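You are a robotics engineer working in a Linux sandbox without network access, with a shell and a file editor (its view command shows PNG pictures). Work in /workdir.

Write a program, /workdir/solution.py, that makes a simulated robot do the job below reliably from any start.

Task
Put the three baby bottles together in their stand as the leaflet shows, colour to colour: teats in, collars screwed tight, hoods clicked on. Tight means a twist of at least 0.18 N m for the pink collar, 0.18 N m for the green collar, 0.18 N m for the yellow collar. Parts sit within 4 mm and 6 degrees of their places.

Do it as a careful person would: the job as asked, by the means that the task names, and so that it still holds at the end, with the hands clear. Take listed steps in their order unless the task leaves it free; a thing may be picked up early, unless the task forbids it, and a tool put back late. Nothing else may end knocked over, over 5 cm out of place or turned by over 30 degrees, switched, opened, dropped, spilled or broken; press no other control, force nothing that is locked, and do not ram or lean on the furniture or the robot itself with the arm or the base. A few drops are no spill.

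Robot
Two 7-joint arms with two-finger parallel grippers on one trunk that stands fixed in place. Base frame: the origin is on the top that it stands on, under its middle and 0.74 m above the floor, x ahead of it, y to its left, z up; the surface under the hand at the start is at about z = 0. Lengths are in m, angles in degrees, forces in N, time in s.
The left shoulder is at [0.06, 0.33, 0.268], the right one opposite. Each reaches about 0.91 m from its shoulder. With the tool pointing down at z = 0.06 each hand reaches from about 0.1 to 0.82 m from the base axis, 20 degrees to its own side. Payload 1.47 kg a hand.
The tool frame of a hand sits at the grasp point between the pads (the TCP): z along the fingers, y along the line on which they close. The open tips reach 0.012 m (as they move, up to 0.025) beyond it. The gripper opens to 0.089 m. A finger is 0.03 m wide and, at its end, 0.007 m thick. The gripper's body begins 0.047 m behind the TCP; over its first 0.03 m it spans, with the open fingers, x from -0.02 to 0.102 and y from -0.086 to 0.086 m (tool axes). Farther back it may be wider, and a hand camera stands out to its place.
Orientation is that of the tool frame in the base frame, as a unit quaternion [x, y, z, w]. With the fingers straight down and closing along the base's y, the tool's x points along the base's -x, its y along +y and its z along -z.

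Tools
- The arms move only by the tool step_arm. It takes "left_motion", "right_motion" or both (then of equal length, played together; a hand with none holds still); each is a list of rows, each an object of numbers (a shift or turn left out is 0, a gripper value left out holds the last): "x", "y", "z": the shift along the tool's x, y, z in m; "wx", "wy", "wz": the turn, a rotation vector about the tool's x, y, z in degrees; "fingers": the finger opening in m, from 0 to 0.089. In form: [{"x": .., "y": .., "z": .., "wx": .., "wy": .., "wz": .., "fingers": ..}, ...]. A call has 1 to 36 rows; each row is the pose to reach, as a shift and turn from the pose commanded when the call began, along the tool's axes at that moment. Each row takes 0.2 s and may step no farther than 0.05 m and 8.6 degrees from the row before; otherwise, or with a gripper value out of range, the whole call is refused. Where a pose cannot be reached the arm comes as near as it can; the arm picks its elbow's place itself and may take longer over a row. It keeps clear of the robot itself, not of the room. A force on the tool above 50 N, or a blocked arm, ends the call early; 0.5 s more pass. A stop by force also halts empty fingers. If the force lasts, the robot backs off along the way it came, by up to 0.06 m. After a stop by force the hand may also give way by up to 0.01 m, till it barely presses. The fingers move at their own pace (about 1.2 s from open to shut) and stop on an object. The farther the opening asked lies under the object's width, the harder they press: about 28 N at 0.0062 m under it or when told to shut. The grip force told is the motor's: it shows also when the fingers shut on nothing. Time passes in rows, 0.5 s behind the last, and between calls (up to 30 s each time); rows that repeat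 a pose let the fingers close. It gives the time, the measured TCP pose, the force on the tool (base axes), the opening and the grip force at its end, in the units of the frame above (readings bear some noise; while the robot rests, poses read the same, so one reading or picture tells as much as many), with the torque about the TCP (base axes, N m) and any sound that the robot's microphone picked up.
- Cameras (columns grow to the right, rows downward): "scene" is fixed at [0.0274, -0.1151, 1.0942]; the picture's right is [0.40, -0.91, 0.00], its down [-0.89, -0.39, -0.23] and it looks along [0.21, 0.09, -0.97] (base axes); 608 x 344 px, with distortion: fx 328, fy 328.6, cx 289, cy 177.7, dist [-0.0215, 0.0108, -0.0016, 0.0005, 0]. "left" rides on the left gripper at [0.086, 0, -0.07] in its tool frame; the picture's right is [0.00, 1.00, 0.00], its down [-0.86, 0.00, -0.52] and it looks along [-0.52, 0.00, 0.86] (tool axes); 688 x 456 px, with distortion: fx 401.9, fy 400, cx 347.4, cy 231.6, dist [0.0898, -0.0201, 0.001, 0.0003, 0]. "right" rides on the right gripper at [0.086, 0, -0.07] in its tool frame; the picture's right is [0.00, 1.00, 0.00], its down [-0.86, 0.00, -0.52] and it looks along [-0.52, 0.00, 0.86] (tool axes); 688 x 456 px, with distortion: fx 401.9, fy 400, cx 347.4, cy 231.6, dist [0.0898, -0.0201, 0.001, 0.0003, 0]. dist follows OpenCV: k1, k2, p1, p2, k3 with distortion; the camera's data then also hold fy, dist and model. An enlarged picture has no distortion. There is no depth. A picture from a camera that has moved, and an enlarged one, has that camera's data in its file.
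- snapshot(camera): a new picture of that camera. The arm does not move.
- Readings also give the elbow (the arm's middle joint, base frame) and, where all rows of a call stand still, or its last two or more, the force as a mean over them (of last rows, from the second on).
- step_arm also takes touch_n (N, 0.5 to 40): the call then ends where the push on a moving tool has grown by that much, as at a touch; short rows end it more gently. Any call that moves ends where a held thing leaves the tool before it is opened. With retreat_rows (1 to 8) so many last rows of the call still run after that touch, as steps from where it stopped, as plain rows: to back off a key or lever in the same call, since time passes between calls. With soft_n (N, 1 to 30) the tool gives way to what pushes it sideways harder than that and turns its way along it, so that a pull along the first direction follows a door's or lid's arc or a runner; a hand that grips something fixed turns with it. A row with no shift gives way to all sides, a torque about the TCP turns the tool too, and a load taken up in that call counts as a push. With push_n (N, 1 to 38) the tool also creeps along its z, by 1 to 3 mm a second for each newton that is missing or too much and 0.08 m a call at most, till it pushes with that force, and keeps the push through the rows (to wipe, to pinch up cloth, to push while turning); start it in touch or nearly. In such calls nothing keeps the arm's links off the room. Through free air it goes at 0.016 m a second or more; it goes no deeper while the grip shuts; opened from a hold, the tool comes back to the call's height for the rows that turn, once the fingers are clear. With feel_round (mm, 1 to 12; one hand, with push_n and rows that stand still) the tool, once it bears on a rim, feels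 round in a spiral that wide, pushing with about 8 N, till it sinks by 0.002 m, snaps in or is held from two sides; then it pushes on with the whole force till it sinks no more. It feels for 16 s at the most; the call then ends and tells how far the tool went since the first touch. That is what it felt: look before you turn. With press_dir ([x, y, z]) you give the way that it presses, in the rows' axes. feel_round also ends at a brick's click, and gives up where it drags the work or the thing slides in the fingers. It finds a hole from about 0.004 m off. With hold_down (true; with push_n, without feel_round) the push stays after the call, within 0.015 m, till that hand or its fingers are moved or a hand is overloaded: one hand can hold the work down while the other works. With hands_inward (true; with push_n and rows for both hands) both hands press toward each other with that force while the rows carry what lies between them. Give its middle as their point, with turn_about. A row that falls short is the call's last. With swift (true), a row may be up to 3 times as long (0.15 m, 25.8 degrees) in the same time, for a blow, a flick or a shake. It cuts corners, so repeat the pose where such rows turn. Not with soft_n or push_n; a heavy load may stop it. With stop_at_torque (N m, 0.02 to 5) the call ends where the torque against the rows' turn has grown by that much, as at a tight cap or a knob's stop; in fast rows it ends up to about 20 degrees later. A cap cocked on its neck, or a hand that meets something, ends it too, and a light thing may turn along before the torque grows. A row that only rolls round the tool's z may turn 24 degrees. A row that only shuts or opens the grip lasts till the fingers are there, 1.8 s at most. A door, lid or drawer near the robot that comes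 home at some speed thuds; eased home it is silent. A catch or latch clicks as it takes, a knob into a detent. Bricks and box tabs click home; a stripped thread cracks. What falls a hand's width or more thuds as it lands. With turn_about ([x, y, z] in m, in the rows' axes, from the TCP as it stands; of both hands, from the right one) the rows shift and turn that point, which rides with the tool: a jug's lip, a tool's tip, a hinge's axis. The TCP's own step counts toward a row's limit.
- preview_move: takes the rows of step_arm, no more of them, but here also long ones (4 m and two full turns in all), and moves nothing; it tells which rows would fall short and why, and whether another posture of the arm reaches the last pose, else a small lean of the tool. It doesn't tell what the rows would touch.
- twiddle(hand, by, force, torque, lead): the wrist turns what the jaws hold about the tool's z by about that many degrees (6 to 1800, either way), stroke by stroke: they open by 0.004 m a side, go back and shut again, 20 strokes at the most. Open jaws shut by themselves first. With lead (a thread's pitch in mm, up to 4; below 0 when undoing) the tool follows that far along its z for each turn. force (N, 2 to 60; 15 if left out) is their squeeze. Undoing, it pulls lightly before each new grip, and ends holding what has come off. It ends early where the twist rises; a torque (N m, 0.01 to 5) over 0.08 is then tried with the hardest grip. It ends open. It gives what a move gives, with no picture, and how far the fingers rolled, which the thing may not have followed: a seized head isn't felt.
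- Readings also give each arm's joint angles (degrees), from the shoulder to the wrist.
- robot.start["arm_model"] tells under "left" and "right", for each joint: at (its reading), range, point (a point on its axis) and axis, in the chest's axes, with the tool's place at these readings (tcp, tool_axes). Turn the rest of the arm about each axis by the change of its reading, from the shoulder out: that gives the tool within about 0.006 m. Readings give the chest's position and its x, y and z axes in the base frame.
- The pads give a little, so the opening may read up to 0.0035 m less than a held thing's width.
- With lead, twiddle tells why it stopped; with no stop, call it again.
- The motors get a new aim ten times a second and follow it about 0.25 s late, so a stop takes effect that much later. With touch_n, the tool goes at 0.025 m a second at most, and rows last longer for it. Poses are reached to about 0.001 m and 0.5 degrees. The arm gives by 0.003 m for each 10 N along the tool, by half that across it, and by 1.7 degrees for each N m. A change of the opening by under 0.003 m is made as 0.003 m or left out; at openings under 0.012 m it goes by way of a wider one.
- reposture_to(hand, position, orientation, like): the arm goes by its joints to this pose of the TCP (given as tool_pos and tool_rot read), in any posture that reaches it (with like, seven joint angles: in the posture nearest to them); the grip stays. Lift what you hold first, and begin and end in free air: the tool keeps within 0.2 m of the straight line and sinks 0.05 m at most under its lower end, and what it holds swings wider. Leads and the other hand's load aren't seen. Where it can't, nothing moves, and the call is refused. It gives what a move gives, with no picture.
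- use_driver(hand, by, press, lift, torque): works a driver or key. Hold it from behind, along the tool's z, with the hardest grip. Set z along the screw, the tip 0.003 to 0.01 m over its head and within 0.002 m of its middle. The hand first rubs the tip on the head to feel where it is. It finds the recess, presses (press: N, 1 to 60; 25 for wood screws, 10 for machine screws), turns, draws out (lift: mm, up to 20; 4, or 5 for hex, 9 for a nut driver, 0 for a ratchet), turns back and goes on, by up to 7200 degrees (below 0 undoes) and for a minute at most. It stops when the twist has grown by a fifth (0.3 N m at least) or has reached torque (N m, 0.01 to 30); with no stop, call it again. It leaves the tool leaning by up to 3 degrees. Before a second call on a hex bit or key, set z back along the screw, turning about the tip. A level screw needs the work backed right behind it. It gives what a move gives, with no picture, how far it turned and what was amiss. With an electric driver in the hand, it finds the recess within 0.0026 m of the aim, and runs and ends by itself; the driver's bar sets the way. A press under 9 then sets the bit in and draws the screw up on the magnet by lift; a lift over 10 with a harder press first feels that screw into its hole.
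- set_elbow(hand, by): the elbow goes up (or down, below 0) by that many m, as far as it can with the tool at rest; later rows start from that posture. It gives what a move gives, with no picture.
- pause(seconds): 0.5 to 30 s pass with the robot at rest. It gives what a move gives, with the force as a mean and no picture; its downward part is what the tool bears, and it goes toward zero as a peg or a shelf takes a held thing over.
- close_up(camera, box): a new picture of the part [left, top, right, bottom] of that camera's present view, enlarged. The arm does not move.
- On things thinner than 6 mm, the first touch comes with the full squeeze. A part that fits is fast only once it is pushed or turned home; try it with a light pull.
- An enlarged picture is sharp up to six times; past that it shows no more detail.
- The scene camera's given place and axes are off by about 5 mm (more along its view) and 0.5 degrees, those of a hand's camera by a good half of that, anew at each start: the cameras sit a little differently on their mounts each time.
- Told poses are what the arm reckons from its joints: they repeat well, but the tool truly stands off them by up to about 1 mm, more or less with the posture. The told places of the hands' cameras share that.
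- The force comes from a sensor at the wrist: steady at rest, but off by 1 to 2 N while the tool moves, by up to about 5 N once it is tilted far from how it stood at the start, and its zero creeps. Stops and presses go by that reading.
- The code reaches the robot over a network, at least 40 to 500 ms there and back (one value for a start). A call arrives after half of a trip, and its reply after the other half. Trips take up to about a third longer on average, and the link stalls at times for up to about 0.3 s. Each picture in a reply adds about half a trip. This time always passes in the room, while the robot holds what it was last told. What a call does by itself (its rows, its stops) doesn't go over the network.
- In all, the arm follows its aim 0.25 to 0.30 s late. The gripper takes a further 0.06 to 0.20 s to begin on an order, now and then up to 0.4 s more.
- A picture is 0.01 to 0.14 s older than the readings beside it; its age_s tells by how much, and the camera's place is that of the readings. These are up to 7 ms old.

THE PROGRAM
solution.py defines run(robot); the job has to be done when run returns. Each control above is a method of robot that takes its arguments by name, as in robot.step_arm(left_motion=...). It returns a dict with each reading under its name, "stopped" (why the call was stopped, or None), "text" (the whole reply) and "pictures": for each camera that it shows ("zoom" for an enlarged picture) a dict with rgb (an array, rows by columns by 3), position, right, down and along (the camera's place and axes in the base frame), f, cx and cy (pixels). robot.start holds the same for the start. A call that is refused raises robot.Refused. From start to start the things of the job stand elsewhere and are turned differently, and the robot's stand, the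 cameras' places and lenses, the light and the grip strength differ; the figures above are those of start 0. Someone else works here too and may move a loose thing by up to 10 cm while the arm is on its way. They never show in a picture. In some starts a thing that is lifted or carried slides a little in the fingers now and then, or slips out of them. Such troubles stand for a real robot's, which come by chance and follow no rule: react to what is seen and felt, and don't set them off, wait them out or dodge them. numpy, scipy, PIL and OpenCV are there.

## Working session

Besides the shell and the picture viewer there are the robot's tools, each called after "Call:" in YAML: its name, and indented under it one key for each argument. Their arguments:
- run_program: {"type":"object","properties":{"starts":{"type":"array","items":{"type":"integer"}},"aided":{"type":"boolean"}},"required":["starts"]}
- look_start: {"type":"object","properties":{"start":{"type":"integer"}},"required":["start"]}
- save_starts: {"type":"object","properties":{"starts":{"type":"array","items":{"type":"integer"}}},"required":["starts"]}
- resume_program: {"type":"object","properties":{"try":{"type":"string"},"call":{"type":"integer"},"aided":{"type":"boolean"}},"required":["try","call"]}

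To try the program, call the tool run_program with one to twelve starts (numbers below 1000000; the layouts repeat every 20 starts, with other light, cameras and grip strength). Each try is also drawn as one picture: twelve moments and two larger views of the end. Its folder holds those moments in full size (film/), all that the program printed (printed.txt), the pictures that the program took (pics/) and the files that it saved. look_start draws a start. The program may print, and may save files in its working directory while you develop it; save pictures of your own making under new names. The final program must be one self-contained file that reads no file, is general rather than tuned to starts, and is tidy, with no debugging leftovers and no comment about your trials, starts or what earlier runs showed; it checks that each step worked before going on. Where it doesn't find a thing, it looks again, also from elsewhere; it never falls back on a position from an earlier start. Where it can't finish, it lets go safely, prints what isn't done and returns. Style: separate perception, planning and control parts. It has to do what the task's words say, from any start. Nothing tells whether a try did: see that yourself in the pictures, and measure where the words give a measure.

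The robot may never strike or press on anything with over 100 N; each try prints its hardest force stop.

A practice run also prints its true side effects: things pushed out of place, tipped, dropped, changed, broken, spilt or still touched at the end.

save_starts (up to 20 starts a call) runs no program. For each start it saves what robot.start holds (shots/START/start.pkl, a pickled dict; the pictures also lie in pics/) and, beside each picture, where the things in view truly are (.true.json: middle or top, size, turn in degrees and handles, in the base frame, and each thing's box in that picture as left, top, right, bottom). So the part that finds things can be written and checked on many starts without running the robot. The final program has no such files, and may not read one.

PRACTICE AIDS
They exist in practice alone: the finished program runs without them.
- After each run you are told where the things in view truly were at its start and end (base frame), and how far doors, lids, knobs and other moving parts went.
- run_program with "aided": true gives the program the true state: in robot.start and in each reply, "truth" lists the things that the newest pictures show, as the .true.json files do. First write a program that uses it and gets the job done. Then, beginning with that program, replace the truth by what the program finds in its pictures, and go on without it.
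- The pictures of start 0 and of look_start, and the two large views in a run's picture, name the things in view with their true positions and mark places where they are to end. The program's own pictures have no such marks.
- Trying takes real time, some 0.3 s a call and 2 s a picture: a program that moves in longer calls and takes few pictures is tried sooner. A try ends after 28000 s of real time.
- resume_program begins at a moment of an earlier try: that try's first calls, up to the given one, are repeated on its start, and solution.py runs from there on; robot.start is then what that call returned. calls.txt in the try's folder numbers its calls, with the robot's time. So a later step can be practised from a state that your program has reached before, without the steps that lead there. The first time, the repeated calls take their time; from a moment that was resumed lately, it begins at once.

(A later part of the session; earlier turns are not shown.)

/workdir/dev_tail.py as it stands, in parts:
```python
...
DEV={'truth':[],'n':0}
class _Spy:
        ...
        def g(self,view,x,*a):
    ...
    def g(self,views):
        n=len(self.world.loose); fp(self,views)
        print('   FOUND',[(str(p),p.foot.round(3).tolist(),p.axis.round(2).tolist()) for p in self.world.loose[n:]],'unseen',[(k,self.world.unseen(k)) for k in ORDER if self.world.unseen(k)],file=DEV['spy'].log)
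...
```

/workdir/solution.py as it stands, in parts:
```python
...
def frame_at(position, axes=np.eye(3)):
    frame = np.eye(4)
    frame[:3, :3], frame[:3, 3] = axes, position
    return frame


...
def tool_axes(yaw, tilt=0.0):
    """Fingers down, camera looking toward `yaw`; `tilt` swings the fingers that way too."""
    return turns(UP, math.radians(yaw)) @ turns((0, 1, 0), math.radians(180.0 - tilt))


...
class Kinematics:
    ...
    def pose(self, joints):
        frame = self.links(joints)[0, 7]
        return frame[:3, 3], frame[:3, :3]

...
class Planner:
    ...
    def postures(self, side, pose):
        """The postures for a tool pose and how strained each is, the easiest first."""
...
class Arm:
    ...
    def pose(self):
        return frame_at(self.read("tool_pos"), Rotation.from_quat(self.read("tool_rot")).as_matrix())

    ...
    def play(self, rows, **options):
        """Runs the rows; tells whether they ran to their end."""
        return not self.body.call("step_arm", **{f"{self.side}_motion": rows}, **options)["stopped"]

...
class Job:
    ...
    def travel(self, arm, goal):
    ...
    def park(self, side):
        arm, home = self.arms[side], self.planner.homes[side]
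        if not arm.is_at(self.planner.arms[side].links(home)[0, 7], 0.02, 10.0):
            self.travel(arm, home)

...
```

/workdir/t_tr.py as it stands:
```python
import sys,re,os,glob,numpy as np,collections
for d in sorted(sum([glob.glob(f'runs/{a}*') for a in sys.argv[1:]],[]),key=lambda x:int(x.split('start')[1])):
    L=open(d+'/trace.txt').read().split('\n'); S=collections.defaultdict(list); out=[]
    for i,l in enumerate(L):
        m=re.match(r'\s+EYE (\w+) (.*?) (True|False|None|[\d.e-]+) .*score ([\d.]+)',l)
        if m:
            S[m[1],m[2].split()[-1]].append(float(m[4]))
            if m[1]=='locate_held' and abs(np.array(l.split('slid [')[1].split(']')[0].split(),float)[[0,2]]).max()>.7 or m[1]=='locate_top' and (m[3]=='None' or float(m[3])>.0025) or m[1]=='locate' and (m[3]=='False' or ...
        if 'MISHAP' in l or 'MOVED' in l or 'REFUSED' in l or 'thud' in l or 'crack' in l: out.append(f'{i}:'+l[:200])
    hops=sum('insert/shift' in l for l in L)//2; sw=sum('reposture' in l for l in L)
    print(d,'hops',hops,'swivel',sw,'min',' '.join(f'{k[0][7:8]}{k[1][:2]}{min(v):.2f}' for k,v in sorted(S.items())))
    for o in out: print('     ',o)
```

Call:
run_program:
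  starts: [14,15,16,17,18,19,28,29,30,26]
  aided: true

```text
start 14: the program ran to its end; ended at 963 s after 573 calls; force stops 0; side effects: none; picture: runs/034_start14/film.png
truly, at the start (base frame, m): bottle stand middle [0.428, -0.033, 0.02], turned -98.0 degrees; pink baby bottle middle [0.199, 0.02, 0.056], turned 150.0 degrees; teat middle [0.393, 0.268, 0.019], turned 170.0 degrees; green baby bottle middle [0.393, 0.451, 0.056], turned -136.0 degrees; teat middle [0.228, 0.151, 0.019], turned 89.0 degrees; yellow baby bottle middle [0.289, -0.017, 0.056], turned 112.0 degrees; teat middle [0.234, 0.295, 0.019], turned -3.0 degrees; pink collar middle [0.448, -0.513, 0.009], turned 61.0 degrees; pink hood middle [0.344, -0.507, 0.023], turned -70.0 degrees; green collar middle [0.273, -0.307, 0.009], turned 129.0 degrees; green hood middle [0.573, 0.0, 0.023], turned -126.0 degrees; yellow collar middle [0.221, -0.148, 0.009], turned 1.0 degrees; yellow hood middle [0.387, -0.374, 0.023], turned -14.0 degrees; leaflet middle [0.728, 0.023, 0.133], turned -89.0 degrees
truly, at the end (base frame, m): bottle stand middle [0.427, -0.032, 0.02], turned -98.0 degrees; pink baby bottle middle [0.439, 0.058, 0.064], turned -168.0 degrees; teat middle [0.439, 0.058, 0.135], turned 142.0 degrees; green baby bottle middle [0.427, -0.031, 0.064], turned 144.0 degrees; teat middle [0.427, -0.031, 0.135], turned 58.0 degrees; yellow baby bottle middle [0.414, -0.121, 0.064], turned 91.0 degrees; teat middle [0.414, -0.121, 0.135], turned 26.0 degrees; pink collar middle [0.439, 0.058, 0.117], turned -88.0 degrees; pink hood middle [0.439, 0.058, 0.141], turned 9.0 degrees; green collar middle [0.427, -0.031, 0.117], turned -88.0 degrees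; green hood middle [0.427, -0.031, 0.141], turned -127.0 degrees; yellow collar middle [0.414, -0.121, 0.117], turned 167.0 degrees; yellow hood middle [0.414, -0.121, 0.141], turned 48.0 degrees
The pink collar is tight: 0.42 N m after 580 degrees.
The green collar is tight: 0.60 N m after 671 degrees.
The yellow collar is tight: 0.41 N m after 583 degrees.
All three bottles are put together.

start 15: the program ran to its end; ended at 933 s after 561 calls; force stops 0; side effects: none; picture: runs/034_start15/film.png
truly, at the start (base frame, m): bottle stand middle [0.37, 0.1, 0.02], turned -90.0 degrees; pink baby bottle middle [0.234, 0.434, 0.056], turned 123.0 degrees; teat middle [0.46, 0.222, 0.019], turned -24.0 degrees; green baby bottle middle [0.254, 0.158, 0.056], turned 57.0 degrees; teat middle [0.187, 0.054, 0.019], turned -98.0 degrees; yellow baby bottle middle [0.474, 0.138, 0.056], turned -150.0 degrees; teat middle [0.491, 0.368, 0.019], turned 23.0 degrees; pink collar middle [0.214, -0.301, 0.009], turned -100.0 degrees; pink hood middle [0.488, 0.01, 0.023], turned -14.0 degrees; green collar middle [0.262, 0.017, 0.009], turned 10.0 degrees; green hood middle [0.249, -0.11, 0.023], turned 163.0 degrees; yellow collar middle [0.151, 0.189, 0.009], turned 82.0 degrees; yellow hood middle [0.381, -0.121, 0.023], turned -157.0 degrees; leaflet middle [0.656, 0.076, 0.133], turned -84.0 degrees
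truly, at the end (base frame, m): bottle stand middle [0.372, 0.101, 0.02], turned -90.0 degrees; pink baby bottle middle [0.371, 0.191, 0.064], turned 134.0 degrees; teat middle [0.371, 0.191, 0.135], turned -62.0 degrees; green baby bottle middle [0.372, 0.102, 0.064], turned 136.0 degrees; teat middle [0.371, 0.101, 0.135], turned -60.0 degrees; yellow baby bottle middle [0.372, 0.011, 0.064], turned -169.0 degrees; teat middle [0.372, 0.011, 0.135], turned 63.0 degrees; pink collar middle [0.371, 0.191, 0.117], turned 1.0 degrees; pink hood middle [0.371, 0.191, 0.141], turned 5.0 degrees; green collar middle [0.372, 0.102, 0.117], turned 162.0 degrees; green hood middle [0.372, 0.102, 0.141], turned 164.0 degrees; yellow collar middle [0.372, 0.011, 0.117], turned -42.0 degrees; yellow hood middle [0.372, 0.011, 0.141], turned -127.0 degrees
The pink collar is tight: 0.50 N m after 631 degrees.
The green collar is tight: 0.45 N m after 579 degrees.
The yellow collar is tight: 0.39 N m after 591 degrees.
All three bottles are put together.

start 16: the program ran to its end; ended at 923 s after 578 calls; force stops 0; side effects: none; picture: runs/034_start16/film.png
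truly, at the start (base frame, m): bottle stand middle [0.368, -0.018, 0.02], turned 83.0 degrees; pink baby bottle middle [0.141, -0.017, 0.056], turned -104.0 degrees; green baby bottle middle [0.275, 0.185, 0.056], turned -89.0 degrees; teat middle [0.211, 0.39, 0.019], turned -73.0 degrees; yellow baby bottle middle [0.372, 0.183, 0.056], turned 21.0 degrees; teat middle [0.342, 0.324, 0.019], turned -72.0 degrees; pink collar middle [0.238, -0.025, 0.009], turned -27.0 degrees; green collar middle [0.246, -0.368, 0.009], turned -85.0 degrees; green hood middle [0.276, -0.271, 0.023], turned 82.0 degrees; yellow collar middle [0.212, -0.198, 0.009], turned -9.0 degrees; yellow hood middle [0.248, -0.107, 0.023], turned -89.0 degrees; leaflet middle [0.588, -0.003, 0.133], turned -85.0 degrees
truly, at the end (base frame, m): bottle stand middle [0.369, -0.018, 0.02], turned 83.0 degrees; pink baby bottle middle [0.359, -0.108, 0.064], turned -86.0 degrees; teat middle [0.358, -0.109, 0.135], turned -92.0 degrees; green baby bottle middle [0.37, -0.018, 0.064], turned -77.0 degrees; teat middle [0.38, 0.072, 0.135], turned -135.0 degrees; yellow baby bottle middle [0.38, 0.072, 0.064], turned -10.0 degrees; teat middle [0.37, -0.019, 0.135], turned -101.0 degrees; pink collar middle [0.359, -0.108, 0.117], turned 91.0 degrees; pink hood middle [0.359, -0.108, 0.141], turned 13.0 degrees; green collar middle [0.37, -0.018, 0.117], turned 109.0 degrees; green hood middle [0.37, -0.018, 0.141], turned 104.0 degrees; yellow collar middle [0.38, 0.072, 0.117], turned 155.0 degrees; yellow hood middle [0.38, 0.072, 0.141], turned -119.0 degrees
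The pink collar is tight: 0.37 N m after 582 degrees.
The green collar is tight: 0.42 N m after 588 degrees.
The yellow collar is tight: 0.35 N m after 587 degrees.
All three bottles are put together.

start 17: the program ran to its end; ended at 1094 s after 582 calls; force stops 0; side effects: none; picture: runs/034_start17/film.png
truly, at the start (base frame, m): bottle stand middle [0.362, -0.271, 0.02], turned -167.0 degrees; pink baby bottle middle [0.147, -0.053, 0.056], turned 25.0 degrees; teat middle [0.486, 0.007, 0.019], turned 99.0 degrees; green baby bottle middle [0.372, 0.001, 0.056], turned 64.0 degrees; teat middle [0.431, -0.142, 0.019], turned -64.0 degrees; yellow baby bottle middle [0.464, 0.196, 0.056], turned -152.0 degrees; teat middle [0.408, 0.303, 0.019], turned 168.0 degrees; pink collar middle [0.253, -0.535, 0.009], turned -68.0 degrees; pink hood middle [0.239, -0.05, 0.023], turned -111.0 degrees; green collar middle [0.304, -0.425, 0.009], turned 114.0 degrees; green hood middle [0.596, -0.42, 0.023], turned -73.0 degrees; yellow hood middle [0.534, -0.115, 0.023], turned 157.0 degrees; leaflet middle [0.718, -0.16, 0.133], turned -91.0 degrees
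truly, at the end (base frame, m): bottle stand middle [0.362, -0.271, 0.02], turned -167.0 degrees; pink baby bottle middle [0.448, -0.25, 0.064], turned -14.0 degrees; teat middle [0.361, -0.271, 0.135], turned 68.0 degrees; green baby bottle middle [0.361, -0.27, 0.064], turned 34.0 degrees; teat middle [0.449, -0.249, 0.135], turned -78.0 degrees; yellow baby bottle middle [0.273, -0.291, 0.064], turned -165.0 degrees; teat middle [0.274, -0.291, 0.135], turned 96.0 degrees; pink collar middle [0.448, -0.25, 0.117], turned 134.0 degrees; pink hood middle [0.448, -0.25, 0.141], turned -162.0 degrees; green collar middle [0.361, -0.27, 0.117], turned -71.0 degrees; green hood middle [0.361, -0.27, 0.141], turned -133.0 degrees; yellow collar middle [0.273, -0.291, 0.117], turned 48.0 degrees; yellow hood middle [0.273, -0.291, 0.141], turned 137.0 degrees
The pink collar is tight: 0.51 N m after 600 degrees.
The green collar is tight: 0.45 N m after 575 degrees.
The yellow collar is tight: 0.36 N m after 582 degrees.
All three bottles are put together.

start 18: the program ran to its end; ended at 464 s after 299 calls; force stops 0; side effects: none; picture: runs/034_start18/film.png
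truly, at the start (base frame, m): bottle stand middle [0.474, -0.029, 0.02], turned -178.0 degrees; pink baby bottle middle [0.25, 0.301, 0.056], turned -96.0 degrees; teat middle [0.411, 0.221, 0.019], turned -100.0 degrees; green baby bottle middle [0.143, 0.243, 0.056], turned -108.0 degrees; teat middle [0.374, 0.316, 0.019], turned 176.0 degrees; yellow baby bottle middle [0.238, 0.107, 0.056], turned -148.0 degrees; teat middle [0.315, 0.145, 0.019], turned -60.0 degrees; pink collar middle [0.244, 0.002, 0.009], turned -42.0 degrees; pink hood middle [0.316, -0.441, 0.023], turned -178.0 degrees; green collar middle [0.368, -0.238, 0.009], turned 93.0 degrees; green hood middle [0.558, -0.485, 0.023], turned -138.0 degrees; yellow collar middle [0.525, -0.258, 0.009], turned -137.0 degrees; yellow hood middle [0.465, -0.133, 0.023], turned 25.0 degrees; leaflet middle [0.73, -0.015, 0.133], turned -91.0 degrees
truly, at the end (base frame, m): bottle stand middle [0.474, -0.029, 0.02], turned -178.0 degrees; pink baby bottle middle [0.4, 0.144, 0.026], turned -101.0 degrees; teat middle [0.411, 0.221, 0.019], turned -100.0 degrees; green baby bottle middle [0.143, 0.243, 0.056], turned -108.0 degrees; teat middle [0.374, 0.316, 0.019], turned 176.0 degrees; yellow baby bottle middle [0.238, 0.107, 0.056], turned -148.0 degrees; teat middle [0.315, 0.145, 0.019], turned -60.0 degrees; pink collar middle [0.244, 0.002, 0.009], turned -42.0 degrees; pink hood middle [0.316, -0.441, 0.023], turned -178.0 degrees; green collar middle [0.368, -0.238, 0.009], turned 93.0 degrees; green hood middle [0.558, -0.485, 0.023], turned -138.0 degrees; yellow collar middle [0.525, -0.258, 0.009], turned -137.0 degrees; yellow hood middle [0.465, -0.133, 0.023], turned 25.0 degrees
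Trouble with the pink bottle: the pink bottle slipped out of the fingers.
Trouble with the pink bottle: no bottle for the pink place is to be seen.
Trouble with the pink bottle: no bottle for the pink place is to be seen.
Trouble with the pink bottle: no bottle for the pink place is to be seen.
Trouble with the pink bottle: no bottle for the pink place is to be seen.
Trouble with the pink bottle: no bottle for the pink place is to be seen.
Trouble with the pink bottle: no bottle for the pink place is to be seen.
Not done: fit the pink bottle, fit the green bottle, fit the yellow bottle, fit the pink teat, fit the green teat, fit the yellow teat, fit the pink collar, fasten the pink collar, fit the green collar, fasten the green collar, fit the yellow collar, fasten the yellow collar, fit the pink hood, fasten the pink hood, fit the green hood, fasten the green hood, fit the yellow hood, fasten the yellow hood.

start 19: the program ran to its end; ended at 1323 s after 757 calls; force stops 0; side effects: none; picture: runs/034_start19/film.png
truly, at the start (base frame, m): bottle stand middle [0.219, -0.01, 0.02], turned -160.0 degrees; pink baby bottle middle [0.519, -0.013, 0.056], turned -176.0 degrees; teat middle [0.402, 0.296, 0.019], turned -29.0 degrees; green baby bottle middle [0.472, 0.181, 0.056], turned 58.0 degrees; teat middle [0.396, -0.177, 0.019], turned -99.0 degrees; yellow baby bottle middle [0.367, 0.171, 0.056], turned -170.0 degrees; teat middle [0.082, 0.203, 0.019], turned 119.0 degrees; pink collar middle [0.253, -0.278, 0.009], turned -158.0 degrees; pink hood middle [0.357, -0.392, 0.023], turned -141.0 degrees; green collar middle [0.5, -0.109, 0.009], turned 116.0 degrees; green hood middle [0.105, -0.184, 0.023], turned 165.0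 degrees; yellow collar middle [0.275, -0.403, 0.009], turned 88.0 degrees; yellow hood middle [0.483, -0.256, 0.023], turned -32.0 degrees; leaflet middle [0.699, 0.06, 0.133], turned -91.0 degrees
truly, at the end (base frame, m): bottle stand middle [0.219, -0.009, 0.02], turned -160.0 degrees; pink baby bottle middle [0.303, 0.022, 0.064], turned 171.0 degrees; teat middle [0.136, -0.041, 0.135], turned -98.0 degrees; green baby bottle middle [0.22, -0.01, 0.064], turned 59.0 degrees; teat middle [0.303, 0.023, 0.135], turned -31.0 degrees; yellow baby bottle middle [0.136, -0.041, 0.064], turned 144.0 degrees; teat middle [0.22, -0.01, 0.135], turned 140.0 degrees; pink collar middle [0.303, 0.022, 0.117], turned -2.0 degrees; pink hood middle [0.303, 0.022, 0.141], turned 9.0 degrees; green collar middle [0.22, -0.01, 0.117], turned -51.0 degrees; green hood middle [0.22, -0.01, 0.141], turned -175.0 degrees; yellow collar middle [0.136, -0.041, 0.117], turned -106.0 degrees; yellow hood middle [0.136, -0.041, 0.141], turned 27.0 degrees
Trouble with the pink collar: the pink collar slipped out of the fingers.
The pink collar is tight: 0.33 N m after 669 degrees.
Trouble with the green collar: the green collar slipped out of the fingers.
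The green collar is tight: 0.53 N m after 570 degrees.
The yellow collar is tight: 0.40 N m after 603 degrees.
All three bottles are put together.

start 28: the program ran to its end; ended at 1262 s after 658 calls; force stops 0; side effects: none; picture: runs/034_start28/film.png
truly, at the start (base frame, m): bottle stand middle [0.458, 0.05, 0.02], turned 108.0 degrees; pink baby bottle middle [0.282, 0.108, 0.056], turned -69.0 degrees; teat middle [0.237, 0.239, 0.019], turned 88.0 degrees; green baby bottle middle [0.29, -0.07, 0.056], turned 17.0 degrees; teat middle [0.184, -0.038, 0.019], turned -55.0 degrees; yellow baby bottle middle [0.113, 0.175, 0.056], turned 0.0 degrees; teat middle [0.353, 0.303, 0.019], turned -4.0 degrees; pink collar middle [0.197, -0.4, 0.009], turned 119.0 degrees; pink hood middle [0.474, -0.23, 0.023], turned 71.0 degrees; green collar middle [0.225, -0.172, 0.009], turned 116.0 degrees; green hood middle [0.377, -0.269, 0.023], turned -63.0 degrees; yellow collar middle [0.428, -0.54, 0.009], turned -42.0 degrees; yellow hood middle [0.432, -0.393, 0.023], turned -47.0 degrees; leaflet middle [0.72, -0.102, 0.133], turned -85.0 degrees
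truly, at the end (base frame, m): bottle stand middle [0.457, 0.051, 0.02], turned 108.0 degrees; pink baby bottle middle [0.484, -0.035, 0.064], turned -69.0 degrees; teat middle [0.43, 0.137, 0.135], turned 39.0 degrees; green baby bottle middle [0.458, 0.051, 0.064], turned 25.0 degrees; teat middle [0.484, -0.035, 0.135], turned -83.0 degrees; yellow baby bottle middle [0.429, 0.137, 0.064], turned 40.0 degrees; teat middle [0.458, 0.051, 0.135], turned -26.0 degrees; pink collar middle [0.484, -0.035, 0.117], turned -52.0 degrees; pink hood middle [0.484, -0.035, 0.141], turned 101.0 degrees; green collar middle [0.458, 0.051, 0.117], turned -82.0 degrees; green hood middle [0.458, 0.051, 0.141], turned -13.0 degrees
Trouble with the yellow bottle: the yellow bottle is not where it was.
Trouble with the yellow bottle: the yellow bottle is not where it was.
Trouble with the yellow bottle: the yellow bottle is not where it was.
The pink collar is tight: 0.39 N m after 583 degrees.
The green collar is tight: 0.33 N m after 582 degrees.
The yellow collar is tight: 0.46 N m after 579 degrees.
All three bottles are put together.

start 29: the program ran to its end; ended at 1234 s after 744 calls; force stops 0; side effects: none; picture: runs/034_start29/film.png
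truly, at the start (base frame, m): bottle stand middle [0.463, -0.09, 0.02], turned 61.0 degrees; pink baby bottle middle [0.562, 0.205, 0.056], turned -171.0 degrees; green baby bottle middle [0.312, 0.181, 0.056], turned -103.0 degrees; teat middle [0.144, 0.004, 0.019], turned -146.0 degrees; yellow baby bottle middle [0.064, 0.153, 0.056], turned -120.0 degrees; teat middle [0.421, 0.114, 0.019], turned 109.0 degrees; pink collar middle [0.575, -0.287, 0.009], turned 11.0 degrees; pink hood middle [0.282, -0.111, 0.023], turned 42.0 degrees; green collar middle [0.507, -0.413, 0.009], turned 4.0 degrees; green hood middle [0.175, -0.141, 0.023], turned -85.0 degrees; yellow collar middle [0.415, -0.352, 0.009], turned 27.0 degrees; yellow hood middle [0.172, -0.281, 0.023], turned 104.0 degrees; leaflet middle [0.722, -0.105, 0.133], turned -90.0 degrees
truly, at the end (base frame, m): bottle stand middle [0.468, -0.089, 0.02], turned 65.0 degrees; pink baby bottle middle [0.43, -0.171, 0.064], turned 142.0 degrees; teat middle [0.507, -0.008, 0.135], turned 94.0 degrees; green baby bottle middle [0.468, -0.088, 0.064], turned -150.0 degrees; teat middle [0.468, -0.089, 0.135], turned -117.0 degrees; yellow baby bottle middle [0.507, -0.008, 0.064], turned -138.0 degrees; teat middle [0.43, -0.17, 0.135], turned 91.0 degrees; pink collar middle [0.43, -0.171, 0.117], turned 8.0 degrees; pink hood middle [0.43, -0.171, 0.141], turned 32.0 degrees; green collar middle [0.468, -0.088, 0.117], turned -166.0 degrees; green hood middle [0.468, -0.088, 0.141], turned -109.0 degrees; yellow collar middle [0.507, -0.008, 0.117], turned 174.0 degrees; yellow hood middle [0.507, -0.008, 0.141], turned 126.0 degrees
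The pink collar is tight: 0.53 N m after 576 degrees.
Trouble with the green collar: the left hand does not get to its place.
The green collar is tight: 0.39 N m after 583 degrees.
Trouble with the yellow collar: the yellow collar turns without getting tight.
The yellow collar is tight: 0.35 N m after 289 degrees.
All three bottles are put together.

start 30: the program ran to its end; ended at 933 s after 609 calls; force stops 0; side effects: none; picture: runs/034_start30/film.png
truly, at the start (base frame, m): bottle stand middle [0.459, 0.079, 0.02], turned -174.0 degrees; pink baby bottle middle [0.297, 0.193, 0.056], turned -97.0 degrees; teat middle [0.321, 0.387, 0.019], turned -64.0 degrees; green baby bottle middle [0.177, 0.259, 0.056], turned -37.0 degrees; teat middle [0.515, 0.444, 0.019], turned -162.0 degrees; yellow baby bottle middle [0.249, 0.114, 0.056], turned -162.0 degrees; teat middle [0.353, 0.293, 0.019], turned -85.0 degrees; pink collar middle [0.278, -0.143, 0.009], turned -72.0 degrees; pink hood middle [0.182, -0.009, 0.023], turned -174.0 degrees; green collar middle [0.555, -0.064, 0.009], turned 108.0 degrees; green hood middle [0.408, -0.085, 0.023], turned 142.0 degrees; yellow collar middle [0.447, -0.23, 0.009], turned 22.0 degrees; yellow hood middle [0.324, -0.229, 0.023], turned -44.0 degrees; leaflet middle [0.753, 0.154, 0.133], turned -90.0 degrees
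truly, at the end (base frame, m): bottle stand middle [0.46, 0.079, 0.02], turned -174.0 degrees; pink baby bottle middle [0.55, 0.088, 0.064], turned -127.0 degrees; teat middle [0.461, 0.08, 0.135], turned -127.0 degrees; green baby bottle middle [0.46, 0.08, 0.064], turned -32.0 degrees; teat middle [0.37, 0.071, 0.135], turned 150.0 degrees; yellow baby bottle middle [0.37, 0.07, 0.064], turned -62.0 degrees; teat middle [0.55, 0.088, 0.135], turned -109.0 degrees; pink collar middle [0.55, 0.088, 0.117], turned 73.0 degrees; pink hood middle [0.55, 0.088, 0.141], turned -134.0 degrees; green collar middle [0.46, 0.08, 0.117], turned -137.0 degrees; green hood middle [0.46, 0.08, 0.141], turned 152.0 degrees; yellow collar middle [0.37, 0.07, 0.117], turned -157.0 degrees; yellow hood middle [0.37, 0.07, 0.141], turned -24.0 degrees
The pink collar is tight: 0.43 N m after 576 degrees.
The green collar is tight: 0.34 N m after 646 degrees.
The yellow collar is tight: 0.42 N m after 588 degrees.
All three bottles are put together.

start 26: the program ran to its end; ended at 990 s after 598 calls; force stops 0; side effects: none; picture: runs/034_start26/film.png
truly, at the start (base frame, m): bottle stand middle [0.37, 0.0, 0.02], turned -90.0 degrees; pink baby bottle middle [0.477, 0.176, 0.056], turned 50.0 degrees; teat middle [0.226, 0.387, 0.019], turned 34.0 degrees; green baby bottle middle [0.146, 0.154, 0.056], turned -26.0 degrees; teat middle [0.303, 0.47, 0.019], turned -9.0 degrees; yellow baby bottle middle [0.376, 0.241, 0.056], turned 174.0 degrees; teat middle [0.29, 0.229, 0.019], turned -40.0 degrees; pink collar middle [0.169, -0.029, 0.009], turned 90.0 degrees; pink hood middle [0.269, -0.06, 0.023], turned 166.0 degrees; green collar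 middle [0.279, -0.241, 0.009], turned 89.0 degrees; green hood middle [0.468, -0.019, 0.023], turned -23.0 degrees; yellow collar middle [0.247, 0.102, 0.009], turned 122.0 degrees; leaflet middle [0.646, -0.07, 0.133], turned -90.0 degrees
truly, at the end (base frame, m): bottle stand middle [0.37, 0.0, 0.02], turned -90.0 degrees; pink baby bottle middle [0.37, 0.09, 0.064], turned -1.0 degrees; teat middle [0.37, 0.001, 0.135], turned -38.0 degrees; green baby bottle middle [0.37, 0.001, 0.064], turned 50.0 degrees; teat middle [0.37, -0.091, 0.135], turned -100.0 degrees; yellow baby bottle middle [0.37, -0.09, 0.064], turned 144.0 degrees; teat middle [0.37, 0.09, 0.135], turned -76.0 degrees; pink collar middle [0.37, 0.09, 0.117], turned -148.0 degrees; pink hood middle [0.37, 0.09, 0.141], turned -74.0 degrees; green collar middle [0.37, 0.001, 0.117], turned -123.0 degrees; green hood middle [0.37, 0.001, 0.141], turned 57.0 degrees; yellow collar middle [0.37, -0.09, 0.117], turned -102.0 degrees; yellow hood middle [0.37, -0.09, 0.141], turned -85.0 degrees
The pink collar is tight: 0.55 N m after 630 degrees.
The green collar is tight: 0.47 N m after 595 degrees.
The yellow collar is tight: 0.39 N m after 585 degrees.
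All three bottles are put together.
```

```bash
cd /workdir; python3 t_tr.py 034 | cut -c1-170 | sed 's/locate_//; s/ None slid/ slid/; s/score/sc/'
```

```text
runs/034_start14 hops 0 swivel 16 min bo0.72 co0.87 ho0.91 te0.80 hbo0.83 hco0.86 hho0.89 hte0.47 tbo0.70 tco0.82 tcu0.88 tho0.85 tte0.81
      116: held green bottle slid [-0.6  0.2  1.9] ax [ 0.001  0.    -1.   ] sc 0.85  err [-0.6  0.3] z 0.0958/0.098 tilt 0
runs/034_start15 hops 1 swivel 8 min bo0.75 co0.85 ho0.86 te0.92 hbo0.84 hco0.86 hho0.84 hte0.51 tbo0.66 tco0.77 tcu0.87 tho0.82 tte0.85
runs/034_start16 hops 0 swivel 26 min bo0.82 co0.90 ho0.66 te0.80 hbo0.74 hco0.85 hho0.83 hte0.49 tbo0.70 tco0.73 tcu0.88 tho0.84 tte0.88
      80: held pink bottle slid [-1.  -0.1  2.1] ax [ 0.005  0.001 -1.   ] sc 0.74  err [-0.3 -0.1] z 0.0958/0.098 tilt 0
runs/034_start17 hops 0 swivel 26 min bo0.71 co0.87 ho0.77 te0.03 hbo0.49 hco0.86 hho0.75 hte0.50 tbo0.67 tco0.74 tcu0.83 tho0.75 tte0.72
      84: held pink bottle slid [ 0.1 -0.  -0.9] ax [-0.012 -0.002 -1.   ] sc 0.61  err [-0.4  0.1] z 0.0994/0.098 tilt 0
      115: held green bottle slid [-1.2 -1.1  1.6] ax [ 0.016  0.01  -1.   ] sc 0.49  err [-0.5 -0.1] z 0.0958/0.097 tilt 0
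      169: locate teat True moved 72.8 sc 0.03  err [-0.4  0.9] z 0.0000/0.000 tilt 0
runs/034_start18 hops 0 swivel 0 min bo0.87
      77:53 go_above/_tr/travel/sweep r [0.5057, 0.0976, 0.2448] y-148 F [0.2, -0.1, 0.7] T -0.01 o 0.0 2.0  stopped in row 19 (right hand): the held thing left the tool;
      78:   MOVED pink baby bottle [0.249, 0.301, 0.145] [0.402, 0.149, 0.038] -99.0 83
      79:   MISHAP ('the pink bottle slipped out of the fingers',)
      82:   MOVED pink baby bottle [0.402, 0.149, 0.038] [0.4, 0.141, 0.026] -101.0 90
      84:   MOVED pink baby bottle [0.4, 0.141, 0.026] [0.401, 0.145, 0.026] -101.0 90
      148:   MISHAP ('no bottle for the pink place is to be seen',)
      211:   MISHAP ('no bottle for the pink place is to be seen',)
      274:   MISHAP ('no bottle for the pink place is to be seen',)
      337:   MISHAP ('no bottle for the pink place is to be seen',)
      400:   MISHAP ('no bottle for the pink place is to be seen',)
      463:   MISHAP ('no bottle for the pink place is to be seen',)
runs/034_start19 hops 0 swivel 10 min bo0.81 co0.86 ho0.81 te0.01 hbo0.86 hco0.85 hho0.86 hte0.50 tbo0.71 tco0.78 tcu0.81 tho0.79 tte0.85
      80: held pink bottle slid [-1.1 -0.2  2.2] ax [ 0.009 -0.    -1.   ] sc 0.86  err [-0.3  0.6] z 0.0950/0.097 tilt 1
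      232: locate teat True moved 63.8 sc 0.01  err [0.2 0.3] z 0.0000/0.000 tilt 0
      257: held teat slid [-0.4 -0.  -2.1] ax [ 0.012  0.    -1.   ] sc 0.55  err [0.7 0. ] z 0.2090/0.209 tilt 0
      285:206 go_above/_tr/travel/sweep l [0.3024, -0.1399, 0.1936] y92 F [-0.5, 0.2, -0.1] T -0.02 o 0.0218 1.6  stopped in row 8 (left hand): the held thing left the to
      286:   MOVED pink collar [0.253, -0.278, 0.098] [0.337, -0.173, 0.009] -164.0 0
      287:   MISHAP ('the pink collar slipped out of the fingers',)
      483:371 go_above/_tr/travel/sweep r [0.4319, -0.0647, 0.1836] y-142 F [-0.4, -0.6, -0.5] T -0.01 o 0.0301 2.1  stopped in row 6 (right hand): the held thing left th
      484:   MOVED green collar [0.499, -0.109, 0.098] [0.474, -0.089, 0.009] 130.0 0
      485:   MISHAP ('the green collar slipped out of the fingers',)
runs/034_start26 hops 0 swivel 29 min bo0.82 co0.90 ho0.73 te0.03 hbo0.71 hco0.85 hho0.78 hte0.47 tbo0.68 tco0.78 tcu0.88 tho0.84 tte0.80
      169: locate teat True moved 53.9 sc 0.03  err [-0.4 -0.1] z -0.0000/0.000 tilt 0
runs/034_start28 hops 1 swivel 5 min bo0.56 co0.81 ho0.90 te0.80 hbo0.86 hco0.85 hho0.81 hte0.45 tbo0.70 tco0.75 tcu0.86 tho0.81 tte0.80
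      134: locate yellow bottle False moved 0.0 sc 0.59  err [-0.4 -0.5] z -0.0000/0.000 tilt 0
      135:   MISHAP ('the yellow bottle is not where it was',)
      180: locate yellow bottle False moved 0.0 sc 0.60  err [-0.3 -0.6] z -0.0000/0.000 tilt 0
      181:   MISHAP ('the yellow bottle is not where it was',)
      224: locate yellow bottle False moved 0.0 sc 0.56  err [-0.2 -0.6] z -0.0000/0.000 tilt 0
      225:   MISHAP ('the yellow bottle is not where it was',)
runs/034_start29 hops 6 swivel 18 min bo0.66 co0.89 ho0.12 te0.81 hbo0.76 hco0.87 hho0.81 hte0.47 tbo0.64 tco0.75 tcu0.85 tho0.79 tte0.81
      415:   MISHAP ('the left hand does not get to its place',)
      637:   MISHAP ('the yellow collar turns without getting tight',)
      747: top pink collar 0.010143937822386533  sc 0.80  err [0.6 0.1] z 0.1085/0.109 tilt 0
      809:   MOVED green hood [0.175, -0.141, 0.023] [0.102, -0.171, 0.023] -69.0 0
      813: locate green hood True moved 79.4 sc 0.12  err [0.  0.4] z 0.0000/0.000 tilt 0
      837: top green collar 0.0041360937478401435  sc 0.80  err [ 0.1 -0.4] z 0.1085/0.109 tilt 0
runs/034_start30 hops 1 swivel 10 min bo0.70 co0.90 ho0.92 te0.02 hbo0.85 hco0.89 hho0.92 hte0.47 tbo0.72 tco0.83 tcu0.87 tho0.87 tte0.85
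      80: held pink bottle slid [-0.3 -0.1  1.4] ax [ 0.001  0.003 -1.   ] sc 0.85  err [-0.3 -0.4] z 0.0954/0.096 tilt 0
      111: held green bottle slid [1.5 0.2 1.4] ax [-0.411 -0.003 -0.912] sc 0.87  err [-0.9  0.6] z 0.0956/0.096 tilt 0
      153: held yellow bottle slid [-0.7  0.2  1.5] ax [-0.001 -0.004 -1.   ] sc 0.89  err [ 0.3 -0.6] z 0.0964/0.098 tilt 0
      174: locate teat True moved 58.3 sc 0.02  err [ 0.3 -0.5] z 0.0000/0.000 tilt 0
```

```bash
cd /workdir; cat > t_show.sh <<'EOF'
#!/bin/bash
# t_show.sh run from to
sed -n "$2,$3p" runs/$1/trace.txt | sed -E 's/^([0-9]+) .*\/([a-z_]+\/[a-z_]+) /\1 \2 /; s/stopped in row ([0-9]+) \([a-z]+ hand\):/stop\1/; s/the force on the tool changed.*/touch/; s/, / /g; s/ +$//' | cut -c1-${4:-140}
EOF
chmod +x t_show.sh; ./t_show.sh 034_start29 402 416 170; echo; ./t_show.sh 034_start29 520 580; echo ...; ./t_show.sh 034_start29 628 638
```

```text
311 view/picture snapshot
   EYE locate_top green collar 0.0004263997671330244  score 0.83  err [0.9 0.3] z 0.1130/0.113 tilt 0
312 travel/sweep r [0.3226 -0.4795 0.3808] y150 F [0.5 0.2 -0.3] T 0.0 o 0.0648 0.0
   TRAVEL [ 17.   0.  14. 117.  -0.  63.  -9.] goal [-30. -33.  -0. 122.  -0.  91.   0.] got [-12. -34. -12. 122.  -6.  92.   8.] elbow off 0.047
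313 screw/fingers l [0.3202 0.4794 0.3802] y-150 F [0.12 -0.03 0.01] T 0.0 o 0.0676 0.0
314 travel/sweep l [0.4539 -0.0837 0.1887] y150 F [-0.2 5.5 -4.2] T -0.66 o 0.0676 0.1
   TRAVEL [ 30. -46. -35. 120. -25.  99.  30.] goal [ 55.  34.   5. 137.  31. -73.  -7.] got [ 40.  36.  22. 136.  30. -78. -16.] elbow off 0.044
315 settle_at/move l [0.4545 -0.0848 0.1692] y150 F [-0.2 4.9 -4.2] T -0.59 o 0.0676 0.0
316 settle_at/move l [0.4545 -0.0848 0.1693] y150 F [-0.2 5.1 -4.0] T -0.61 o 0.0676 0.0
317 settle_at/move l [0.4543 -0.0835 0.1681] y150 F [-0.2 5.2 -3.9] T -0.63 o 0.0676 0.1
318 screw/move l [0.4542 -0.0849 0.0794] y150 F [-0.5 4.7 -4.1] T -0.54 o 0.0676 0.0
319 settle_at/move l [0.4542 -0.0849 0.0792] y150 F [-0.2 4.9 -4.3] T -0.58 o 0.0676 0.0
320 settle_at/move l [0.4554 -0.0833 0.0801] y150 F [-0.2 5.0 -4.6] T -0.6 o 0.0676 0.1
321 settle_at/move l [0.4533 -0.0854 0.0811] y150 F [-0.2 5.1 -4.1] T -0.62 o 0.0676 0.1
   MISHAP ('the left hand does not get to its place',)

413 let_go/fingers r [0.5074 -0.0119 0.1375] y-150 F [0.16 -0.11 0.98] T 0.01 o 0.0648 0.1
414 shift/move r [0.5071 -0.0118 0.2269] y-150 F [0.5 -0.2 -0.2] T 0.01 o 0.0648 0.1
415 view/picture snapshot
   EYE locate_top yellow collar 0.0013553095307949682  score 0.83  err [ 0.4 -0.5] z 0.1130/0.113 tilt 0
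416 screw/fingers r [0.5073 -0.0116 0.227] y-150 F [0.49 -0.05 -0.11] T 0.01 o 0.0676 0.0
417 travel/sweep r [0.502 -0.0014 0.1896] y110 F [-0.9 -0.1 0.2] T 0.14 o 0.068 0.1
   TRAVEL [21. 16. 17. 98. -4. 67.  9.] goal [ 61.  58.  -2.  62. -57. 117. 130.] got [ 65.  58. -10.  62. -53. 114. 129.] elbow off 0.013
418 settle_at/move r [0.5032 -0.0022 0.1684] y110 F [-0.6 -0.1 0.7] T 0.09 o 0.0676 0.1
419 settle_at/move r [0.503 -0.0005 0.1685] y110 F [-0.8 0.2 0.6] T 0.11 o 0.0676 0.2
420 settle_at/move r [0.5025 -0.0015 0.1695] y110 F [-0.9 0.2 0.4] T 0.12 o 0.0676 0.0
421 screw/move r [0.5021 -0.0013 0.079] y110 F [-0.7 0.2 0.8] T 0.1 o 0.068 0.1
422 settle_at/move r [0.5029 -0.0018 0.079] y110 F [-0.9 0.0 0.8] T 0.14 o 0.0676 0.1
423 settle_at/move r [0.5025 -0.0004 0.0789] y110 F [-0.7 0.1 0.5] T 0.11 o 0.068 0.1
424 settle_at/move r [0.5028 -0.0017 0.079] y110 F [-0.8 0.3 0.7] T 0.11 o 0.0676 0.0
425 screw/fingers r [0.5027 -0.0016 0.079] y110 F [-0.8 0.41 1.03] T 0.08 o 0.0496 25.3
426 screw/fingers l [0.3182 0.4792 0.3823] y-150 F [0.03 0.04 -1.31] T 0.0 o 0.0597 0.1
427 travel/sweep l [0.5065 -0.0118 0.2233] y160 F [0.1 0.4 -1.2] T 0.0 o 0.0597 0.0
   TRAVEL [  8. -38. -24. 121. -15.  94.  18.] goal [37. 18.  0. 95. -0. 67. 17.] got [34. 18.  4. 95. -1. 67. 18.] elbow off 0.004
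428 view/picture snapshot
   EYE locate_top yellow collar 0.0006388976916846114  score 0.84  err [1.  0.5] z 0.1130/0.113 tilt 0
429 settle_at/move l [0.5071 -0.0109 0.163] y160 F [0.5 0.1 -0.9] T 0.01 o 0.0597 0.1
430 settle_at/move l [0.5064 -0.0118 0.1632] y160 F [0.1 -0.1 -0.7] T 0.01 o 0.0597 0.1
431 settle_at/move l [0.5077 -0.0113 0.163] y160 F [0.1 0.0 -0.9] T 0.01 o 0.0597 0.2
432 screw/move l [0.507 -0.0115 0.1327] y160 F [0.4 0.1 -0.8] T 0.0 o 0.0597 0.0
433 settle_at/move l [0.5067 -0.0116 0.1342] y160 F [0.2 0.1 -0.8] T 0.0 o 0.0597 0.1
434 settle_at/move l [0.5072 -0.0117 0.1327] y160 F [0.3 0.2 -0.8] T -0.01 o 0.0597 0.0
435 settle_at/move l [0.5071 -0.0117 0.1328] y160 F [0.4 0.4 -0.6] T -0.01 o 0.0597 0.1
436 regrip/fingers l [0.5071 -0.0116 0.1328] y160 F [0.31 0.49 -0.69] T -0.01 o 0.0507 27.6
437 shift/move l [0.5072 -0.0117 0.1328] y160 F [-0.1 0.9 1.3] T -0.01 o 0.0507 27.4
438 roll/move l [0.5067 -0.0121 0.1317] y60 F [-1.7 0.2 2.4] T 0.04 o 0.0507 27.8
439 regrip/fingers l [0.5064 -0.012 0.1317] y60 F [0.13 0.18 -0.43] T 0.0 o 0.0597 0.1
440 regrip/move l [0.508 -0.0117 0.1328] y161 F [0.7 0.0 -0.7] T 0.0 o 0.0597 0.1
441 regrip/fingers l [0.5079 -0.012 0.133] y161 F [0.1 0.25 0.55] T 0.0 o 0.0503 26.6
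442 shift/move l [0.5079 -0.012 0.133] y161 F [0.3 0.3 1.9] T 0.0 o 0.0503 26.8
443 roll/move l [0.5062 -0.013 0.1319] y60 F [-3.0 -0.5 2.4] T 0.02 o 0.0503 27.2
444 regrip/fingers l [0.5059 -0.013 0.1319] y60 F [0.14 -0.07 -0.55] T 0.0 o 0.06 0.1
445 regrip/move l [0.5086 -0.0106 0.1316] y160 F [0.5 0.9 -1.2] T 0.0 o 0.06 0.1
446 regrip/fingers l [0.5083 -0.0116 0.1319] y160 F [-0.47 -1.57 -0.58] T 0.01 o 0.0496 27.4
447 shift/move l [0.5087 -0.0114 0.1318] y160 F [-1.7 -1.6 0.7] T 0.0 o 0.0496 27.2
448 roll/move l [0.5067 -0.0122 0.1307] y60 F [-4.2 -2.1 1.8] T 0.03 o 0.0496 26.8
449 regrip/fingers l [0.5062 -0.0125 0.1308] y60 F [-0.06 -0.3 -0.86] T 0.0 o 0.0597 0.1
450 regrip/move l [0.5101 -0.0094 0.1321] y161 F [0.2 0.1 -0.4] T 0.01 o 0.0597 0.1
451 regrip/fingers l [0.5093 -0.011 0.1323] y160 F [-1.13 -1.48 0.38] T 0.04 o 0.0507 27.4
452 shift/move l [0.5094 -0.011 0.1323] y160 F [-1.5 -2.2 1.6] T 0.01 o 0.0507 27.8
453 roll/move l [0.5067 -0.0127 0.1317] y61 F [-6.4 -2.8 3.7] T 0.03 o 0.0507 27.5
454 regrip/fingers l [0.5054 -0.0132 0.1317] y61 F [-0.36 0.27 -0.56] T 0.0 o 0.0597 0.1
455 regrip/move l [0.5117 -0.0081 0.131] y160 F [-0.6 -0.5 -1.1] T -0.02 o 0.06 0.7
456 regrip/fingers l [0.5103 -0.011 0.1328] y160 F [-1.38 -2.79 0.76] T 0.04 o 0.0507 26.6
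457 shift/move l [0.5105 -0.011 0.1327] y160 F [-2.4 -3.9 2.4] T 0.04 o 0.0507 27.7
458 roll/move l [0.5062 -0.0136 0.1316] y60 F [-8.8 -4.0 5.1] T 0.05 o 0.0507 27.2
459 regrip/fingers l [0.5054 -0.0139 0.1319] y60 F [-0.26 0.1 -0.92] T 0.0 o 0.06 0.0
460 regrip/move l [0.5127 -0.0064 0.1296] y161 F [-1.9 -1.4 -1.2] T -0.02 o 0.0604 1.1
461 regrip/fingers l [0.511 -0.0106 0.1318] y160 F [-2.93 -5.44 -0.86] T 0.05 o 0.05 27.5
462 shift/move l [0.511 -0.0106 0.1317] y160 F [-3.4 -6.2 0.2] T 0.05 o 0.05 27.0
463 roll/move l [0.5065 -0.0123 0.1305] y60 F [-12.8 -4.0 4.0] T 0.06 o 0.0496 26.2
464 regrip/fingers l [0.5049 -0.0139 0.1305] y60 F [-0.57 0.3 -0.95] T 0.0 o 0.0597 0.0
465 regrip/move l [0.5126 -0.0063 0.1295] y160 F [-2.7 -4.7 -2.2] T -0.01 o 0.0604 2.3
466 regrip/fingers l [0.5115 -0.0097 0.1312] y160 F [-3.49 -6.63 -1.18] T 0.02 o 0.0507 27.1
467 shift/move l [0.5116 -0.0097 0.1311] y160 F [-4.7 -7.8 0.1] T 0.03 o 0.0507 27.4
468 roll/move l [0.5064 -0.0127 0.13] y60 F [-12.6 -7.8 2.6] T 0.07 o 0.0507 27.4
469 regrip/fingers l [0.5047 -0.0143 0.1297] y60 F [-0.57 -0.14 -1.0] T 0.0 o 0.0597 0.1
...
517 roll/move l [0.5072 -0.0101 0.1332] y81 F [-2.1 1.0 -0.5] T 0.06 o 0.0492 26.8
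518 roll/move l [0.5074 -0.0103 0.1331] y80 F [-2.5 1.4 -0.6] T 0.04 o 0.0492 26.9
519 roll/move l [0.5071 -0.0102 0.1331] y79 F [-2.2 1.2 -0.8] T 0.06 o 0.0492 26.8
520 roll/move l [0.5073 -0.0102 0.1331] y78 F [-3.9 0.9 -0.6] T 0.07 o 0.0492 26.3
521 roll/move l [0.5069 -0.0101 0.1331] y77 F [-2.3 0.7 -0.6] T 0.06 o 0.0492 27.1
522 roll/move l [0.507 -0.0101 0.1331] y76 F [-3.1 -0.1 -1.0] T 0.08 o 0.0492 26.9
523 roll/move l [0.5068 -0.0102 0.133] y75 F [-3.1 0.7 -0.6] T 0.08 o 0.0492 26.9
524 roll/move l [0.507 -0.0101 0.133] y74 F [-4.6 0.9 0.0] T 0.09 o 0.0492 26.8
525 roll/move l [0.5069 -0.0101 0.133] y73 F [-4.7 1.1 0.0] T 0.09 o 0.0492 26.8
526 roll/move l [0.5069 -0.0102 0.133] y72 F [-5.1 1.2 0.0] T 0.1 o 0.0492 26.9
   MISHAP ('the yellow collar turns without getting tight',)
```

```bash
cd /workdir; cat > exp_why.py <<'EOF'

def run(robot):
    spy=_Spy(robot); spy.h='left'; DEV['spy']=spy
    job=Job(spy); P=job.planner; arm=job.arms['left']; job.park('right')
    for place,tilt in (((.40,.05,.22),0),((.45,-.08,.25),-80)):
        job.travel(arm,P.postures('left',frame_at(place,tool_axes(150 if tilt else 120,tilt)))[0][0])
        cmd=np.zeros(3); p0=arm.pose[:3,3]
        def rows(shifts):
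            global_cmd=[arm.pose[:3,:3].T@np.array(s)*.001 for s in shifts]
            arm.play([dict(zip('xyz',g.tolist())) for g in global_cmd]); cmd[:]+=shifts[-1]
            return ' '.join('%.1f'%x for x in (arm.pose[:3,3]-p0)*1000-cmd)
        print('direct x +0.4:',[rows([(.4,0,0)]*2) for _ in range(7)])
        print('direct y -0.4:',[rows([(0,-.4,0)]*2) for _ in range(7)])
        print('still:',[rows([(0,0,0)]*4) for _ in range(2)])
        print('hop x -0.4:',[rows([(-.4,0,6),(-.4,0,6),(-.4,0,3),(-.4,0,0),(-.4,0,0)]) for _ in range(7)])
        print('hop y +0.4:',[rows([(0,.4,6),(0,.4,6),(0,.4,3),(0,.4,0),(0,.4,0)]) for _ in range(7)])
        print('down 3:',[rows([(0,0,-3)]*2) for _ in range(8)])
EOF
cat src/*.py dev_tail.py exp_why.py > solution.py
```

```text
(no output)
```

Call:
run_program:
  starts: [29]
  aided: true

```text
start 29: the program ran to its end; ended at 112 s after 80 calls; force stops 0; side effects: none; picture: runs/035_start29/film.png
truly, at the start (base frame, m): bottle stand middle [0.463, -0.09, 0.02], turned 61.0 degrees; pink baby bottle middle [0.562, 0.205, 0.056], turned -171.0 degrees; green baby bottle middle [0.312, 0.181, 0.056], turned -103.0 degrees; teat middle [0.144, 0.004, 0.019], turned -146.0 degrees; yellow baby bottle middle [0.064, 0.153, 0.056], turned -120.0 degrees; teat middle [0.421, 0.114, 0.019], turned 109.0 degrees; pink collar middle [0.575, -0.287, 0.009], turned 11.0 degrees; pink hood middle [0.282, -0.111, 0.023], turned 42.0 degrees; green collar middle [0.507, -0.413, 0.009], turned 4.0 degrees; green hood middle [0.175, -0.141, 0.023], turned -85.0 degrees; yellow collar middle [0.415, -0.352, 0.009], turned 27.0 degrees; yellow hood middle [0.172, -0.281, 0.023], turned 104.0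 degrees; leaflet middle [0.722, -0.105, 0.133], turned -90.0 degrees
truly, at the end (base frame, m): bottle stand middle [0.463, -0.09, 0.02], turned 61.0 degrees; pink baby bottle middle [0.562, 0.205, 0.056], turned -171.0 degrees; teat middle [0.337, 0.37, 0.019], turned 152.0 degrees; teat middle [0.144, 0.004, 0.019], turned -146.0 degrees; yellow baby bottle middle [0.064, 0.153, 0.056], turned -120.0 degrees; teat middle [0.421, 0.114, 0.019], turned 109.0 degrees; pink collar middle [0.575, -0.287, 0.009], turned 11.0 degrees; pink hood middle [0.282, -0.111, 0.023], turned 42.0 degrees; green collar middle [0.507, -0.413, 0.009], turned 4.0 degrees; green hood middle [0.175, -0.141, 0.023], turned -85.0 degrees; yellow collar middle [0.415, -0.352, 0.009], turned 27.0 degrees; yellow hood middle [0.172, -0.281, 0.023], turned 104.0 degrees; leaflet middle [0.722, -0.105, 0.133], turned -90.0 degrees
direct x +0.4: ['-0.5 -0.2 0.3', '-0.0 -1.1 0.4', '-0.5 -1.0 0.4', '-0.9 -1.0 0.4', '-0.7 -0.1 0.4', '-0.1 -0.7 0.3', '-0.5 -0.6 0.3']
direct y -0.4: ['-0.5 -0.2 0.3', '-0.5 0.2 0.3', '-0.3 -0.8 0.3', '-0.3 -0.3 0.3', '-0.3 0.1 0.3', '-1.0 -0.5 0.2', '-1.0 0.0 0.1']
still: ['-1.0 0.0 0.1', '-1.0 0.0 0.2']
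hop x -0.4: ['-0.4 0.0 0.6', '-0.4 -0.2 0.2', '-0.1 -0.1 0.7', '-0.6 0.2 0.1', '0.2 -0.1 0.6', '-0.6 -0.6 0.0', '-0.0 -0.5 0.8']
hop y +0.4: ['0.1 -0.4 0.6', '-0.2 -0.8 0.4', '-0.2 -0.5 0.5', '-0.3 -0.8 0.7', '-0.3 -0.8 0.6', '-0.1 -0.6 0.4', '-0.0 -1.0 0.2']
down 3: ['-0.0 -0.9 0.2', '0.1 -0.8 -0.0', '0.3 -0.9 -0.1', '-0.4 -0.5 0.8', '-0.6 -0.4 0.6', '-0.4 -0.8 0.4', '-0.3 -0.9 0.7', '-0.1 -0.9 0.6']
direct x +0.4: ['-0.2 -0.2 0.3', '0.5 -0.7 0.2', '0.4 0.3 0.2', '0.0 0.2 0.2', '0.5 -0.4 0.1', '0.0 -0.4 0.1', '-0.4 -0.3 0.1']
direct y -0.4: ['-0.4 0.1 0.1', '0.6 0.1 0.1', '0.5 0.5 0.1', '0.5 0.9 0.1', '-0.2 0.1 0.1', '-0.1 0.6 0.1', '0.6 0.3 0.0']
still: ['0.6 0.3 0.0', '0.6 0.3 0.0']
hop x -0.4: ['0.8 0.4 0.1', '0.2 0.7 0.5', '0.1 0.0 -0.1', '0.6 0.1 0.3', '0.9 0.2 -0.1', '0.3 0.2 0.3', '0.7 0.2 -0.1']
hop y +0.4: ['0.4 0.4 0.5', '0.4 0.1 0.5', '0.3 -0.3 0.5', '1.0 0.4 0.1', '0.5 0.2 0.3', '0.5 -0.2 0.1', '0.6 -0.5 0.5']
down 3: ['0.5 -0.7 0.6', '0.6 -0.5 0.2', '0.7 -0.5 0.2', '0.6 -0.5 0.2', '0.6 -0.5 0.1', '0.3 -0.7 -0.1', '0.5 -0.4 -0.0', '0.5 -0.6 -0.1']
```

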